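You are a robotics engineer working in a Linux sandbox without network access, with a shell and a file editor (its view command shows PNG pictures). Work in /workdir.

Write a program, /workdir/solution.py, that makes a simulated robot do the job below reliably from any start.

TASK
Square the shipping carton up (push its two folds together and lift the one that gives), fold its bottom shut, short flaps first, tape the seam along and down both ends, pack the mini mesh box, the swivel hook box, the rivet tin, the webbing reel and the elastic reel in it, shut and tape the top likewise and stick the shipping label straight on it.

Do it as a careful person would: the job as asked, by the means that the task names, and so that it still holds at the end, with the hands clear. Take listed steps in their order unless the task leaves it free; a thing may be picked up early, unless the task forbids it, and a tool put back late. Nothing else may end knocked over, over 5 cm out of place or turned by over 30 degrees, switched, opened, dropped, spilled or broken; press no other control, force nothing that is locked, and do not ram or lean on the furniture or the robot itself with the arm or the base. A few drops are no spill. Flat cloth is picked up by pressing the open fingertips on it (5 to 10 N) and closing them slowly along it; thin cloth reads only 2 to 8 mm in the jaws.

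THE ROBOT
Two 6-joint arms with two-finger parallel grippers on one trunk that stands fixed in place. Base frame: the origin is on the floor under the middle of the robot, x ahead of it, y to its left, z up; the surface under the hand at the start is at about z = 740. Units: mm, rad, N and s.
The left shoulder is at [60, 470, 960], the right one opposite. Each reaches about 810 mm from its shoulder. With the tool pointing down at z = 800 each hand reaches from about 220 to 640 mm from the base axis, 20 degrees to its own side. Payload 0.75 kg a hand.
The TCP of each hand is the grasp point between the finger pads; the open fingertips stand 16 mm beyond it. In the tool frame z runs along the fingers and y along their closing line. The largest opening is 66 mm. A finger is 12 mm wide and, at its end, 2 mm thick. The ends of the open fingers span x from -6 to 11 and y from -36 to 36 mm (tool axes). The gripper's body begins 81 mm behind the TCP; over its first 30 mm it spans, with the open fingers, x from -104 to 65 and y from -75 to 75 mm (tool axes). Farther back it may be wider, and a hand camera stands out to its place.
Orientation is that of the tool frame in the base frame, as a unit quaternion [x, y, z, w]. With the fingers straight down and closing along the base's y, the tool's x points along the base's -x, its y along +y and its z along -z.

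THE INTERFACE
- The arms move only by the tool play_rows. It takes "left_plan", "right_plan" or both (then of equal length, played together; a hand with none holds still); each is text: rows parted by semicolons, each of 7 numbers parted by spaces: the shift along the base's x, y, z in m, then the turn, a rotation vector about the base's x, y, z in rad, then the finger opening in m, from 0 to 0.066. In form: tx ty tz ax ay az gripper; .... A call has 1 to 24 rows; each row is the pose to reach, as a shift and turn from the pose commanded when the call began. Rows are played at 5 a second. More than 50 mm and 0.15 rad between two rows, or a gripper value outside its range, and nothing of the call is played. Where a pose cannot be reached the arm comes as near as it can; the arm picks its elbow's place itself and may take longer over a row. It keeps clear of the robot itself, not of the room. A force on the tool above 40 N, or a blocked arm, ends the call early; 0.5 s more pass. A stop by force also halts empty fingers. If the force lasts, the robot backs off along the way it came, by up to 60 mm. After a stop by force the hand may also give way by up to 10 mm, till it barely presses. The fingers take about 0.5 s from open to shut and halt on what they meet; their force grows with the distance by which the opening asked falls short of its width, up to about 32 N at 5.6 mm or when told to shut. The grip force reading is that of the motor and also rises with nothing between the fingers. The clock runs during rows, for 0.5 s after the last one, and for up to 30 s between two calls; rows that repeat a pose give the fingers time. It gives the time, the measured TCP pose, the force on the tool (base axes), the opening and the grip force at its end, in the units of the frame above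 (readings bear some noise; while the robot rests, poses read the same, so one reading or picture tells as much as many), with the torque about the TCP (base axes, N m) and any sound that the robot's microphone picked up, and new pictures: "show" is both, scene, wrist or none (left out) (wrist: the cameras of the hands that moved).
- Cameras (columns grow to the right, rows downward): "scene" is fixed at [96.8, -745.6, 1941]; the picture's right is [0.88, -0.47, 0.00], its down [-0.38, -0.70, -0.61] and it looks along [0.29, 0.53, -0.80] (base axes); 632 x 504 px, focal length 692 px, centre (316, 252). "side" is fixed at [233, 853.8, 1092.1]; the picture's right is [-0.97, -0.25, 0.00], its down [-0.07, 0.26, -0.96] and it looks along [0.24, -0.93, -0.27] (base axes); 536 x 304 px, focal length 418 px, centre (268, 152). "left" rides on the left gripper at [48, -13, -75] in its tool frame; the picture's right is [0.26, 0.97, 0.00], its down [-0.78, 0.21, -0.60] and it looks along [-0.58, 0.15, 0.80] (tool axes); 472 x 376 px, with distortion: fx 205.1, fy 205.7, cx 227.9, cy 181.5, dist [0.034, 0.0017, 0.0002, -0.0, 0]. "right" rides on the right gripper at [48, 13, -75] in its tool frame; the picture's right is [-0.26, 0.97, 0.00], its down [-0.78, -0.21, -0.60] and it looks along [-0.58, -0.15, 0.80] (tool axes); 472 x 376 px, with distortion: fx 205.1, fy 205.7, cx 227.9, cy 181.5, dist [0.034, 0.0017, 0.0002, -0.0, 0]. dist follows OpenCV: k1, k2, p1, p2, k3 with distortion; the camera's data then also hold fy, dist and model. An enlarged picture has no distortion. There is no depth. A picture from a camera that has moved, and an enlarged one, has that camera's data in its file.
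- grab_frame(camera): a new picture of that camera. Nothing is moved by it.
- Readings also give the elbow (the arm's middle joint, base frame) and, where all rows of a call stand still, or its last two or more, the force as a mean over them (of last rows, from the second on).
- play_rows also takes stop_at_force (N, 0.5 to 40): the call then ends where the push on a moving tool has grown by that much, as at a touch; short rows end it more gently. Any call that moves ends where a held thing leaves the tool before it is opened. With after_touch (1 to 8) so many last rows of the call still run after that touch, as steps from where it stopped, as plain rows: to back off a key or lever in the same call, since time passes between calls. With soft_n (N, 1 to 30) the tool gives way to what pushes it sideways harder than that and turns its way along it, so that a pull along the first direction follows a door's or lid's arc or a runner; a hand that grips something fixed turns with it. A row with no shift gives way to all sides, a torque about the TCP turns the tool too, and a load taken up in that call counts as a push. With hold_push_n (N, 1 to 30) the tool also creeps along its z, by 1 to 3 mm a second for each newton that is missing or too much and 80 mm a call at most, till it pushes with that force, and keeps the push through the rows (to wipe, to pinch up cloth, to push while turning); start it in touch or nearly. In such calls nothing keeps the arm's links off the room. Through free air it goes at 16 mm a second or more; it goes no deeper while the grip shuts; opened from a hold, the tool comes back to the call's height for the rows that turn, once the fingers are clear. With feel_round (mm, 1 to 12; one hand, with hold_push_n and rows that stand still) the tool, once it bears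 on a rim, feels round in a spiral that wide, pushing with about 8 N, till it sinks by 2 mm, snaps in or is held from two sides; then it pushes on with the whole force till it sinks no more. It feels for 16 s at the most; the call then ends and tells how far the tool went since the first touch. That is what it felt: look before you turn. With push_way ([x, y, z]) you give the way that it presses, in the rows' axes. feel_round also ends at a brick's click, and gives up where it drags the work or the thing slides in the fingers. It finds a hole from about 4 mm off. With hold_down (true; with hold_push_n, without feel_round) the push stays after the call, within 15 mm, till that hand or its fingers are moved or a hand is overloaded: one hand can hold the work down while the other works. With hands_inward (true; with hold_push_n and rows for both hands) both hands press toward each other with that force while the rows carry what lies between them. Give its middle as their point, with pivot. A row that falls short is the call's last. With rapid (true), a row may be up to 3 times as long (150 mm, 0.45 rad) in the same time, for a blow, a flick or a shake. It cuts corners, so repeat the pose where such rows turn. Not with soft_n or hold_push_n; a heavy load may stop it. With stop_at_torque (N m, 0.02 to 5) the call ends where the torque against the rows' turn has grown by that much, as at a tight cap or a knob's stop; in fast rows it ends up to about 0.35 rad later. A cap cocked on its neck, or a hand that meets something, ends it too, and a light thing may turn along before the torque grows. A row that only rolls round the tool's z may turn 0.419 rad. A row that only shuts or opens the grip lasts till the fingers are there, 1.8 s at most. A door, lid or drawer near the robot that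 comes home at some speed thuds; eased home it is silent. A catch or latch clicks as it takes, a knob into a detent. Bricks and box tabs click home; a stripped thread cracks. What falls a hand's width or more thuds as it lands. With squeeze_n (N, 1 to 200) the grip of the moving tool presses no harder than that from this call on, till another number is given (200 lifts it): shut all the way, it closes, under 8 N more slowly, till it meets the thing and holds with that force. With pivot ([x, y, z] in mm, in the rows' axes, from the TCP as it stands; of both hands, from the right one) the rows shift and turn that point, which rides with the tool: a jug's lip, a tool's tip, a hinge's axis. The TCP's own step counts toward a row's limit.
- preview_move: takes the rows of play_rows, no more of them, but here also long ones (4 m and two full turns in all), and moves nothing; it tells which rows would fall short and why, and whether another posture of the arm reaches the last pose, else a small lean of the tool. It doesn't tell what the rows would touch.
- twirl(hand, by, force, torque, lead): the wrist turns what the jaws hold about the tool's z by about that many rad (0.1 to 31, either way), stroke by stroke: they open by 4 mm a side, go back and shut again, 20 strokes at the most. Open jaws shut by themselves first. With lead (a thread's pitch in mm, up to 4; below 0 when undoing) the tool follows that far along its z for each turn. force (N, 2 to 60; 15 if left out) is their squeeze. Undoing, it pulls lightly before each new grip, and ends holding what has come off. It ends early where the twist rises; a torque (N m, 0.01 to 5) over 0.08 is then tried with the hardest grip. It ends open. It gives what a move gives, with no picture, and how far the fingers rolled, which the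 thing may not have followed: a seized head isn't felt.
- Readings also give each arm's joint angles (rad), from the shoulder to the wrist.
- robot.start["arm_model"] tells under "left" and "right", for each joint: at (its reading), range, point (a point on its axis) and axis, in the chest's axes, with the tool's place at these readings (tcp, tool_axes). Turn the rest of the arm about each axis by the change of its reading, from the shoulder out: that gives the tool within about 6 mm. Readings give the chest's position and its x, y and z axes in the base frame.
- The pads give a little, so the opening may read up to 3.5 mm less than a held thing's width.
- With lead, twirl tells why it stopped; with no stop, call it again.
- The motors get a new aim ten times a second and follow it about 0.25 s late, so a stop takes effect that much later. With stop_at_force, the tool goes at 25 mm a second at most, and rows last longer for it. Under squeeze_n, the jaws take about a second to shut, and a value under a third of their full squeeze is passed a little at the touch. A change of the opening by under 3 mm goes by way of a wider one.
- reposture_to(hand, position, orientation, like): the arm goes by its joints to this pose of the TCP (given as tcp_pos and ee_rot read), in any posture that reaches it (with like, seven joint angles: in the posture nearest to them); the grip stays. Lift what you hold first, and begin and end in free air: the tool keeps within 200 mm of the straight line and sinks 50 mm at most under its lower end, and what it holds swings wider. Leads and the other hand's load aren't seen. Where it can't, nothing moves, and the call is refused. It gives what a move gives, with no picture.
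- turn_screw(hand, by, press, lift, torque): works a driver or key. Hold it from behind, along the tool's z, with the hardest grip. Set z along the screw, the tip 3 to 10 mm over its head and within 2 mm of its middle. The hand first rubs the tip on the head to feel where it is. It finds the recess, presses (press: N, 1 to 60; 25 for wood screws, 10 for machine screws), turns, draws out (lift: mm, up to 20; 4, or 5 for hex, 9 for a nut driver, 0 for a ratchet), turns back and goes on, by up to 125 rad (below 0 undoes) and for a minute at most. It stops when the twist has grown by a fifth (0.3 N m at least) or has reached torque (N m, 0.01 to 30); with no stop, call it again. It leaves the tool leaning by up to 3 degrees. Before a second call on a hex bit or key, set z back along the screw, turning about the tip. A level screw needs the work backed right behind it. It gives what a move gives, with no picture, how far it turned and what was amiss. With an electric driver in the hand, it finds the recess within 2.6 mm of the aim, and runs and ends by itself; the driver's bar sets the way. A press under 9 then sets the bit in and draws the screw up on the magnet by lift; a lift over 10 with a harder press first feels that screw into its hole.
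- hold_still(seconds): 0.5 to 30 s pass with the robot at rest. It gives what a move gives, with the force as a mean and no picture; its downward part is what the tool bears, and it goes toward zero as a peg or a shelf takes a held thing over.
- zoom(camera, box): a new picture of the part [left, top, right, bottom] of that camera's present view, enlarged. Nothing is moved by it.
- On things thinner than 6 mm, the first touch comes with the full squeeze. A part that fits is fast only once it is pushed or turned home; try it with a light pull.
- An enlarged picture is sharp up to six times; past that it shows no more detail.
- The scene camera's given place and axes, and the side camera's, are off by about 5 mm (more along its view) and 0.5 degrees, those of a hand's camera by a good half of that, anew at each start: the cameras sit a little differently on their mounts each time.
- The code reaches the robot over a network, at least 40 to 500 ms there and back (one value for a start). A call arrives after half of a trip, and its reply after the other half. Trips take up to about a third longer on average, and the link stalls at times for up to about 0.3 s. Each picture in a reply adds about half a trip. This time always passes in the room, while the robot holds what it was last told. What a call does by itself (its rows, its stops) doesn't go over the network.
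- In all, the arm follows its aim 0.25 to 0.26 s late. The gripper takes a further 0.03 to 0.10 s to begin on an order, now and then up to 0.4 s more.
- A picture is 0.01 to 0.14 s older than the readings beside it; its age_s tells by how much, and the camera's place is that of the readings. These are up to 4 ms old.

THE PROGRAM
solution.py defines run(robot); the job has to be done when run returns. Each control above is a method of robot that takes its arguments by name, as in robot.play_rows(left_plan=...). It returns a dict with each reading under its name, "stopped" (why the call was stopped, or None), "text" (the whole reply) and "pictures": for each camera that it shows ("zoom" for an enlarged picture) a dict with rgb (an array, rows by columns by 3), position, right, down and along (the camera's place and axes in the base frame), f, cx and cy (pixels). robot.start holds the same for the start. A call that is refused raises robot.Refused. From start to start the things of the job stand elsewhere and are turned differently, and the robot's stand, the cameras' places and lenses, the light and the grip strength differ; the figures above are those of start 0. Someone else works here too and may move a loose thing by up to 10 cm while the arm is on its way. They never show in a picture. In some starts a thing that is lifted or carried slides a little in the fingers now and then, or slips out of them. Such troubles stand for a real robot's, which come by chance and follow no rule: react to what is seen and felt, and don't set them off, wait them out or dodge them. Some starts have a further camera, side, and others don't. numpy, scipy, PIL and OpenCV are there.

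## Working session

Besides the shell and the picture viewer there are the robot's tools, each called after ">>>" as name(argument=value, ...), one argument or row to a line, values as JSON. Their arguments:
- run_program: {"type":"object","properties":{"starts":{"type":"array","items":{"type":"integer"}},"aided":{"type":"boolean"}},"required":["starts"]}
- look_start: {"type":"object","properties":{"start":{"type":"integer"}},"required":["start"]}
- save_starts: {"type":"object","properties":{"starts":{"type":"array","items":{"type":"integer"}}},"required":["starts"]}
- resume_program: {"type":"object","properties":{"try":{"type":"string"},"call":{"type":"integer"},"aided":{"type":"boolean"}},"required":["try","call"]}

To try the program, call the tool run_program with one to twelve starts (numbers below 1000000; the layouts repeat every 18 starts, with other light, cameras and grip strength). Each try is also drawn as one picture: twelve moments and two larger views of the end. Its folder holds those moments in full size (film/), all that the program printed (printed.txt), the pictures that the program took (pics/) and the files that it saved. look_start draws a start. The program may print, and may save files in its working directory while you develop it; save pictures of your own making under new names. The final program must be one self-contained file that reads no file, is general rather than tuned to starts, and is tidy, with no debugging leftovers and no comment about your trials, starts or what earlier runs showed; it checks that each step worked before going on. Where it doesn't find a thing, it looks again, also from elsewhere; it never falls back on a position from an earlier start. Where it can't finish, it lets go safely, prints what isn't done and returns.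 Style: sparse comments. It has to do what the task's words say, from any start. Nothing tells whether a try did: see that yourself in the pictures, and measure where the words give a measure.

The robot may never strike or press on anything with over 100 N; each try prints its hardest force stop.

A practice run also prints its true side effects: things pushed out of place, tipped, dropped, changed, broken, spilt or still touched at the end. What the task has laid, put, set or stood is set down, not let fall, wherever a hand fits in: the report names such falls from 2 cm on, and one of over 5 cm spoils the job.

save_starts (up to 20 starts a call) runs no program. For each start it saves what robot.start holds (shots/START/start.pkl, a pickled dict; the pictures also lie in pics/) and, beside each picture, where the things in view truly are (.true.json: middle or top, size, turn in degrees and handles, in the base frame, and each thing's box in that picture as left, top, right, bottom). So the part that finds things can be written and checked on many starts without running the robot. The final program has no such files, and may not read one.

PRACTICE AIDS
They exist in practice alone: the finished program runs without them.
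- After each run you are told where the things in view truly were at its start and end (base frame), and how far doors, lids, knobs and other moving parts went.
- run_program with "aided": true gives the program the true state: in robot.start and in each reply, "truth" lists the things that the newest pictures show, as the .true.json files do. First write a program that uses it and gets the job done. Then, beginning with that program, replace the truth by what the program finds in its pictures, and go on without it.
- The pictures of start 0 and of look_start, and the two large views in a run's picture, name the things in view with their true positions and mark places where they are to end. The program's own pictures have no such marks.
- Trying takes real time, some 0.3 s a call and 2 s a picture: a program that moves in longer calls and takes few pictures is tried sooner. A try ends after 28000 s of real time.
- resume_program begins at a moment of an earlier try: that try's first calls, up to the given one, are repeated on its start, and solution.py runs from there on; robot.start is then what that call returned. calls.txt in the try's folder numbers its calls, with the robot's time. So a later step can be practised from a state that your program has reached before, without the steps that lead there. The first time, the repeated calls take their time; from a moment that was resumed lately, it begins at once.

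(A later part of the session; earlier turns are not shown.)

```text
start 31: the program ran to its end; ended at 581 s after 292 calls; force stops 1, the hardest at 40 N; side effects: none; picture: runs/093_start31/film.png
truly, at the start (base frame, mm): shipping carton middle [465.0, 38.0, 742.0], turned -100.0 degrees; mini mesh box middle [406.0, 343.0, 762.0], turned 97.0 degrees; shipping carton inside top [421.0, 46.0, 828.0], turned -100.0 degrees; swivel hook box middle [496.0, 309.0, 757.0], turned 97.0 degrees; rivet tin middle [484.0, 410.0, 756.0], turned 97.0 degrees; webbing reel middle [583.0, 314.0, 759.0], turned 97.0 degrees; elastic reel middle [571.0, 413.0, 765.0], turned 97.0 degrees; shipping label middle [672.0, -316.0, 815.0], turned -122.0 degrees; shipping carton back bottom flap middle [342.0, -112.0, 752.0], turned to 0.0 degrees (shut 90.0, open 0.0); shipping carton front bottom flap middle [373.0, 55.0, 742.0], turned to 0.0 degrees (shut 90.0, open 0.0); shipping carton left bottom flap middle [383.0, 89.0, 749.0], turned to 0.0 degrees (shut 90.0, open 0.0); shipping carton back wall middle [435.0, -129.0, 752.0], turned to 178.0 degrees (shut 90.0, open 0.0); shipping carton left wall middle [471.0, 73.0, 749.0], turned to 2.0 degrees (shut 90.0, open 0.0); shipping carton back top flap middle [527.0, -146.0, 752.0], turned to 0.0 degrees (shut 90.0, open 0.0); shipping carton front top flap middle [557.0, 22.0, 742.0], turned to 0.0 degrees (shut 90.0, open 0.0); shipping carton left top flap middle [560.0, 57.0, 749.0], turned to 0.0 degrees (shut 90.0, open 0.0)
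truly, at the end (base frame, mm): shipping carton middle [382.0, -110.0, 876.0], turned -82.0 degrees; mini mesh box middle [384.0, 370.0, 762.0], turned 97.0 degrees; shipping carton inside top [468.0, -98.0, 921.0], turned -82.0 degrees; swivel hook box middle [473.0, 336.0, 757.0], turned 96.0 degrees; rivet tin middle [462.0, 436.0, 756.0], turned 97.0 degrees; webbing reel middle [561.0, 340.0, 759.0], turned 97.0 degrees; elastic reel middle [549.0, 439.0, 765.0], turned 97.0 degrees; shipping label middle [672.0, -316.0, 815.0], turned -122.0 degrees; shipping carton right bottom flap middle [483.0, -194.0, 952.0], turned to 48.3 degrees (shut 90.0, open 0.0); shipping carton right wall middle [485.0, -226.0, 876.0], turned to 85.0 degrees (shut 90.0, open 0.0); shipping carton front bottom flap middle [382.0, -110.0, 970.0], turned to -0.3 degrees (shut 90.0, open 0.0); blue tape gun middle [433.0, -377.0, 769.0], turned -5.0 degrees; shipping carton right top flap middle [485.0, -227.0, 787.0], turned to -0.9 degrees (shut 90.0, open 0.0); picking tray middle [473.0, 380.0, 746.0], turned 97.0 degrees; shipping carton back bottom flap middle [557.0, -100.0, 970.0], turned to -2.4 degrees (shut 90.0, open 0.0); shipping carton front top flap middle [383.0, -110.0, 783.0], turned to 1.0 degrees (shut 90.0, open 0.0)
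truly, parts that move: shipping carton back bottom flap turns from 90 (shut) to 0 (open) degrees: 0 at the start, -3.3 to 0 on the way, -2.4 at the end; shipping carton front bottom flap turns from 90 (shut) to 0 (open) degrees: 0 at the start, -1.6 to 0.2 on the way, -0.3 at the end; shipping carton left bottom flap turns from 90 (shut) to 0 (open) degrees: 0 at the start, 0 to 0 on the way, -0 at the end; shipping carton back wall turns from 90 (shut) to 0 (open) degrees: 178 at the start, 45 to 178 on the way, 95 at the end; shipping carton left wall turns from 90 (shut) to 0 (open) degrees: 2 at the start, 2 to 135 on the way, 85 at the end; shipping carton back top flap turns from 90 (shut) to 0 (open) degrees: 0 at the start, 0 to 1.3 on the way, 1.3 at the end; shipping carton front top flap turns from 90 (shut) to 0 (open) degrees: 0 at the start, -0.1 to 1 on the way, 1 at the end; shipping carton left top flap turns from 90 (shut) to 0 (open) degrees: 0 at the start, 0 to 0.1 on the way, 0.1 at the end

start 5: the program ran to its end; ended at 1421 s after 957 calls; force stops 0; side effects: none; picture: runs/093_start5/film.png
truly, at the start (base frame, mm): shipping carton middle [315.0, -4.0, 742.0], turned -85.0 degrees; mini mesh box middle [648.0, 251.0, 762.0], turned -86.0 degrees; shipping carton inside top [270.0, -8.0, 828.0], turned -85.0 degrees; swivel hook box middle [560.0, 290.0, 757.0], turned -86.0 degrees; rivet tin middle [567.0, 188.0, 756.0], turned -86.0 degrees; webbing reel middle [473.0, 289.0, 759.0], turned -86.0 degrees; elastic reel middle [479.0, 189.0, 765.0], turned -86.0 degrees; shipping label middle [706.0, -410.0, 815.0], turned -89.0 degrees; shipping carton back wall middle [329.0, -174.0, 752.0], turned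 to 178.0 degrees (shut 90.0, open 0.0); shipping carton left top flap middle [402.0, 38.0, 749.0], turned to 0.0 degrees (shut 90.0, open 0.0); shipping carton left wall middle [312.0, 31.0, 749.0], turned to 2.0 degrees (shut 90.0, open 0.0); shipping carton back top flap middle [423.0, -166.0, 752.0], turned to 0.0 degrees (shut 90.0, open 0.0); shipping carton back bottom flap middle [236.0, -182.0, 752.0], turned to 0.0 degrees (shut 90.0, open 0.0); shipping carton front top flap middle [408.0, 4.0, 742.0], turned to 0.0 degrees (shut 90.0, open 0.0); picking tray middle [558.0, 245.0, 746.0], turned -86.0 degrees; shipping carton front bottom flap middle [221.0, -12.0, 742.0], turned to 0.0 degrees (shut 90.0, open 0.0)
truly, at the end (base frame, mm): shipping carton middle [309.0, -85.0, 792.0], turned 147.0 degrees; mini mesh box middle [351.0, -6.0, 761.0], turned -124.0 degrees; shipping carton inside top [357.0, -12.0, 748.0], turned 147.0 degrees; swivel hook box middle [278.0, 25.0, 760.0], turned -120.0 degrees; rivet tin middle [415.0, -59.0, 759.0], turned 168.0 degrees; webbing reel middle [336.0, -33.0, 794.0], turned -121.0 degrees; elastic reel middle [369.0, 16.0, 800.0], turned 168.0 degrees; shipping label middle [333.0, -46.0, 845.0], turned 56.0 degrees; blue tape gun middle [491.0, -373.0, 769.0], turned -19.0 degrees; shipping carton front top flap middle [333.0, -49.0, 843.0], turned to 90.2 degrees (shut 90.0, open 0.0); shipping carton left top flap middle [422.0, -55.0, 839.0], turned to 89.9 degrees (shut 90.0, open 0.0); shipping carton right top flap middle [291.0, 32.0, 839.0], turned to 89.9 degrees (shut 90.0, open 0.0); shipping carton back top flap middle [380.0, 25.0, 843.0], turned to 90.1 degrees (shut 90.0, open 0.0); picking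 tray middle [565.0, 251.0, 746.0], turned -86.0 degrees; shipping carton back wall middle [404.0, 61.0, 792.0], turned to 90.6 degrees (shut 90.0, open 0.0); shipping carton left wall middle [458.0, -79.0, 792.0], turned to 89.4 degrees (shut 90.0, open 0.0)
truly, parts that move: shipping carton back wall turns from 90 (shut) to 0 (open) degrees: 178 at the start, 45 to 178 on the way, 90.6 at the end; shipping carton left top flap turns from 90 (shut) to 0 (open) degrees: 0 at the start, 0 to 140.4 on the way, 89.9 at the end; shipping carton left wall turns from 90 (shut) to 0 (open) degrees: 2 at the start, 2 to 135 on the way, 89.4 at the end; shipping carton back top flap turns from 90 (shut) to 0 (open) degrees: 0 at the start, -77 to 90.3 on the way, 90.1 at the end; shipping carton back bottom flap turns from 90 (shut) to 0 (open) degrees: 0 at the start, 0 to 90.3 on the way, 90 at the end; shipping carton front top flap turns from 90 (shut) to 0 (open) degrees: 0 at the start, -75.7 to 90.3 on the way, 90.2 at the end; shipping carton front bottom flap turns from 90 (shut) to 0 (open) degrees: 0 at the start, 0 to 90.3 on the way, 90 at the end; shipping carton left bottom flap turns from 90 (shut) to 0 (open) degrees: 0 at the start, 0 to 146.1 on the way, 89.7 at the end

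start 25: the program ran to its end; ended at 1464 s after 938 calls; force stops 0; side effects: none; picture: runs/093_start25/film.png
truly, at the start (base frame, mm): shipping carton middle [479.0, 42.0, 742.0], turned -102.0 degrees; mini mesh box middle [376.0, 383.0, 762.0], turned 80.0 degrees; shipping carton inside top [435.0, 52.0, 828.0], turned -102.0 degrees; swivel hook box middle [452.0, 324.0, 757.0], turned 80.0 degrees; rivet tin middle [470.0, 424.0, 756.0], turned 80.0 degrees; webbing reel middle [536.0, 303.0, 759.0], turned 80.0 degrees; elastic reel middle [554.0, 402.0, 765.0], turned 80.0 degrees; shipping label middle [716.0, -348.0, 815.0], turned -89.0 degrees; picking tray middle [464.0, 367.0, 746.0], turned 80.0 degrees; shipping carton back bottom flap middle [351.0, -104.0, 752.0], turned to 0.0 degrees (shut 90.0, open 0.0); shipping carton right bottom flap middle [347.0, -139.0, 745.0], turned to -0.0 degrees (shut 90.0, open 0.0); shipping carton front bottom flap middle [387.0, 62.0, 742.0], turned to 0.0 degrees (shut 90.0, open 0.0); shipping carton left bottom flap middle [398.0, 96.0, 749.0], turned to 0.0 degrees (shut 90.0, open 0.0); shipping carton back wall middle [443.0, -124.0, 752.0], turned to 178.0 degrees (shut 90.0, open 0.0); shipping carton right wall middle [435.0, -158.0, 745.0], turned to 2.0 degrees (shut 90.0, open 0.0); shipping carton left wall middle [486.0, 77.0, 749.0], turned to 2.0 degrees (shut 90.0, open 0.0)
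truly, at the end (base frame, mm): shipping carton middle [300.0, -75.0, 792.0], turned 144.0 degrees; mini mesh box middle [353.0, -5.0, 761.0], turned 53.0 degrees; shipping carton inside top [351.0, -5.0, 748.0], turned 144.0 degrees; swivel hook box middle [278.0, 33.0, 760.0], turned 57.0 degrees; rivet tin middle [414.0, -60.0, 759.0], turned -31.0 degrees; webbing reel middle [333.0, -33.0, 794.0], turned -39.0 degrees; elastic reel middle [369.0, 17.0, 800.0], turned -41.0 degrees; shipping label middle [325.0, -37.0, 845.0], turned 54.0 degrees; blue tape gun middle [467.0, -353.0, 769.0], turned -5.0 degrees; picking tray middle [464.0, 367.0, 746.0], turned 80.0 degrees; shipping carton left top flap middle [414.0, -51.0, 839.0], turned to 89.9 degrees (shut 90.0, open 0.0); shipping carton front top flap middle [326.0, -40.0, 843.0], turned to 90.2 degrees (shut 90.0, open 0.0); shipping carton right top flap middle [287.0, 42.0, 839.0], turned to 89.9 degrees (shut 90.0, open 0.0); shipping carton back top flap middle [376.0, 31.0, 843.0], turned to 90.1 degrees (shut 90.0, open 0.0); shipping carton back wall middle [401.0, 66.0, 792.0], turned to 90.6 degrees (shut 90.0, open 0.0); shipping carton left wall middle [449.0, -76.0, 792.0], turned to 89.4 degrees (shut 90.0, open 0.0)
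truly, parts that move: shipping carton back bottom flap turns from 90 (shut) to 0 (open) degrees: 0 at the start, -1.5 to 90.3 on the way, 90 at the end; shipping carton right bottom flap turns from 90 (shut) to 0 (open) degrees: -0 at the start, -0 to 143.7 on the way, 89.7 at the end; shipping carton front bottom flap turns from 90 (shut) to 0 (open) degrees: 0 at the start, -1.5 to 90.3 on the way, 90 at the end; shipping carton left bottom flap turns from 90 (shut) to 0 (open) degrees: 0 at the start, 0 to 146 on the way, 89.7 at the end; shipping carton back wall turns from 90 (shut) to 0 (open) degrees: 178 at the start, 45 to 178 on the way, 90.6 at the end; shipping carton right wall turns from 90 (shut) to 0 (open) degrees: 2 at the start, 2 to 135 on the way, 89.4 at the end; shipping carton left wall turns from 90 (shut) to 0 (open) degrees: 2 at the start, 2 to 135 on the way, 89.4 at the end; shipping carton right top flap turns from 90 (shut) to 0 (open) degrees: -0 at the start, -0 to 139.3 on the way, 89.9 at the end
```

```bash
cd /workdir; for s in 29 19 31 32 34 21 35; do echo "== $s"; grep -E "!!|Fail|STOP|lib.py|SLIP" runs/093_start$s/log.txt | sed -E 's/\. / /g; s/\.\]/]/g; s/\[ +/[/g; s/ +/ /g; s/, in [a-z_<>]+//g; s/lib.py", line//g' | cut -c1-200 | tail -7; done
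```

```text
== 29
!! see_carton:1332 find carton left+right FAIL 0.28 at[550 -84] err[-188.3 63.9 0 ] 40.0 v[0 81 3 7 4 2] true[3 -0 1 31 -1 0]
!! seek:991 find carton right FAIL 0.44 at[550 -84] err[-188.3 63.9 0 ] 40.0 v[0 81 3 7 4 2] true[3 -0 1 31 -1 0]
!! seek:991 find carton right 0.57 at[550 -84] err[-259.2 -1 0 ] 70.4 v[-0 81 4 7 5 1] true[3 -0 1 31 -1 0]
!! see_carton:1332 find carton left+right FAIL 0.21 at[550 -84] err[-188.3 63.9 0 ] 40.0 v[0 81 4 7 5 1] true[3 -0 1 31 -1 0]
!! seek:991 find carton right FAIL 0.42 at[550 -84] err[-188.3 63.9 0 ] 40.0 v[0 81 4 7 5 1] true[3 -0 1 31 -1 0]
!! seek:991 find carton right 0.61 at[550 -84] err[-259.2 -3 0 ] 71.3 v[1 81 3 7 4 2] true[3 -0 1 31 -1 0]
 1342 /  1366 /  475 /  463 / lib.Failed: the left hand finds no free way / 
== 19
!! see_carton:1332 find carton left+right 0.61 at[396 -43] err[-24.8 23.4 0 ] 0.0 v[1 1 1 -0 2 0] true[28 0 0 0 -0 0]
!! see_carton:1332 find carton left+right FAIL 0.24 at[427 39] err[-56.2 -58.7 0 ] 46.0 v[1 84 1 84 2 0] true[2 -0 -0 83 -0 0]
!! seek:991 find carton right 0.56 at[427 39] err[47.2 -78 0 ] 65.1 v[-8 10 4 81 3 -1] true[2 -0 -0 83 -0 0]
STOP 437.8 stopped in row 17 (left hand): the force on the tool passed its limit at 48 N (the readings are from (array([507., 100., 989]), [0.5, 0.4, 1.5, 0.94, 0.73, 1.05])
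STOP 439.3 stopped in row 2 (left hand): the force on the tool passed its limit at 41 N (the readings are from (array([513., 104., 989]), [0.49, 0.4, 1.53, 1.01, 0.71, 0.96])
STOP 440.8 stopped in row 2 (left hand): the force on the tool passed its limit at 42 N (the readings are from (array([513., 106., 990]), [0.49, 0.4, 1.53, 1.01, 0.71, 0.96])
 1353 /  1478 /  1462 /  478 / lib.Failed: the left hand is held up on its way / 
== 31
!! seek:991 find carton right 0.65 at[372 9] err[55.6 -15.5 0 ] -0.8 v[0 -2 2 -2 6 3] true[28 0 0 0 0 0]
!! see_carton:1332 find carton left+right 0.65 at[357 -16] err[-26 21.4 0 ] -0.7 v[-0 -1 2 -3 7 2] true[27 0 0 0 0 0]
!! see_carton:1332 find carton left+right 0.69 at[394 -42] err[-25.6 24 0 ] -1.1 v[-3 1 2 -2 8 1] true[27 0 0 0 0 0]
STOP 525.0 stopped in row 21 (right hand): the force on the tool passed its limit at 40 N (the readings are fro (array([313., 66., 890]), [1.17, 0.53, 1.43, -0.4, 1.26, 2.17]) (array([470., -45., 942]
!! see_carton:1332 find carton left+right FAIL 0.27 at[469 -105] err[-100.1 87.5 0 ] 42.9 v[-3 84 2 84 8 1] true[5 -0 -0 48 -2 0]
!! seek:991 find carton right 0.52 at[469 -105] err[10.7 -20.7 0 ] 6.2 v[24 85 -1 64 3 -3] true[5 -0 -0 48 -2 0]
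 1353 /  1478 /  1462 /  473 / lib.Failed: the left hand cannot reach [621 -121 928] / 
== 32
!! discover:999 find kit left 0.93 at[591 347] err[-7.3 -9.7 0 ] -4.2
!! approach:1012 find kit left 0.88 at[591 347] err[-9.2 4.1 0 ] -0.7
!! seek:991 find kit left 0.96 at[507 432] err[-9.4 4.2 0 ] -0.4
!! approach:1012 find gun right 0.91 at[590 -304] err[-0.4 9.6 0 ] 1.5
 1536 /  1570 /  1588 /  1610 / dj.py", line 92 /  396 / lib.Failed: the right hand cannot reach [397 -336 816] / 
== 34
!! approach:1012 find gun right 0.96 at[606 -470] err[7.3 5.7 0 ] 0.7
!! seek:991 find gun right 0.93 at[607 -469] err[6.9 4.8 0 ] -0.1
!! approach:1012 find gun right 0.96 at[607 -469] err[7.8 8.6 0 ] 1.4
!! SLIP 1280.4 <genexpr>:1632 the tape gun has slipped out of the hand None
!! seek:991 find gun right 0.50 at[642 -271] err[38.5 -123 0 ] -20.1
 1536 /  1570 /  1588 /  1607 /  1010 /  473 / lib.Failed: the right hand cannot reach [647 -290 891] / 
== 21
!! drag_carton:1215 find flat carton left+right 0.97 at[484 -4] err[-90.1 78.2 0 ] 29.9
!! approach:1012 find gun right 0.91 at[579 -433] err[5.5 4.4 0 ] 1.1
!! see_carton:1332 find carton right 0.75 at[359 -10] err[1.4 2.2 0 ] -0.5 v[2 90 78 84 90 -0] true[2 90 90 90 90 0]
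 1535 /  1445 / lib.Failed: the long flaps do not shut / 
== 35
!! see_carton:1332 find carton right 0.69 at[364 -17] err[0.9 -1 0 ] 0.7 v[2 86 74 83 90 79] true[-1 90 90 90 90 90]
 1535 /  1445 / lib.Failed: the long flaps do not shut / 
```

```bash
cd /workdir; ls; wc -l src/*.py
```

```text
__pycache__
build.py
cal.py
cal2.py
cm.sh
dev.py
devsol.py
dj.py
dry.py
dv.py
e1.py
e2.py
ed.py
fl.py
hand.py
last.sh
lay.py
lb.py
lg.sh
lib.py
mock.py
mont.py
old
pics
pk.py
pl.py
plan.py
pp.py
pr.sh
pr2.sh
resume.pkl
rs.sh
runs
rv.py
shots
solution.py
sq.py
src
src_092
start0
state
sv.py
t.py
t1.py
t2.py
t3.py
t4.py
t5.py
t6.py
tp.py
v
vt.py
wp.py
  226 src/a_geom.py
  292 src/b_motion.py
  128 src/c_shapes.py
  296 src/d_sight.py
   81 src/e_find.py
  506 src/f_carton.py
  216 src/g_tape.py
  233 src/h_pack.py
   15 src/z_run.py
 1993 total
```

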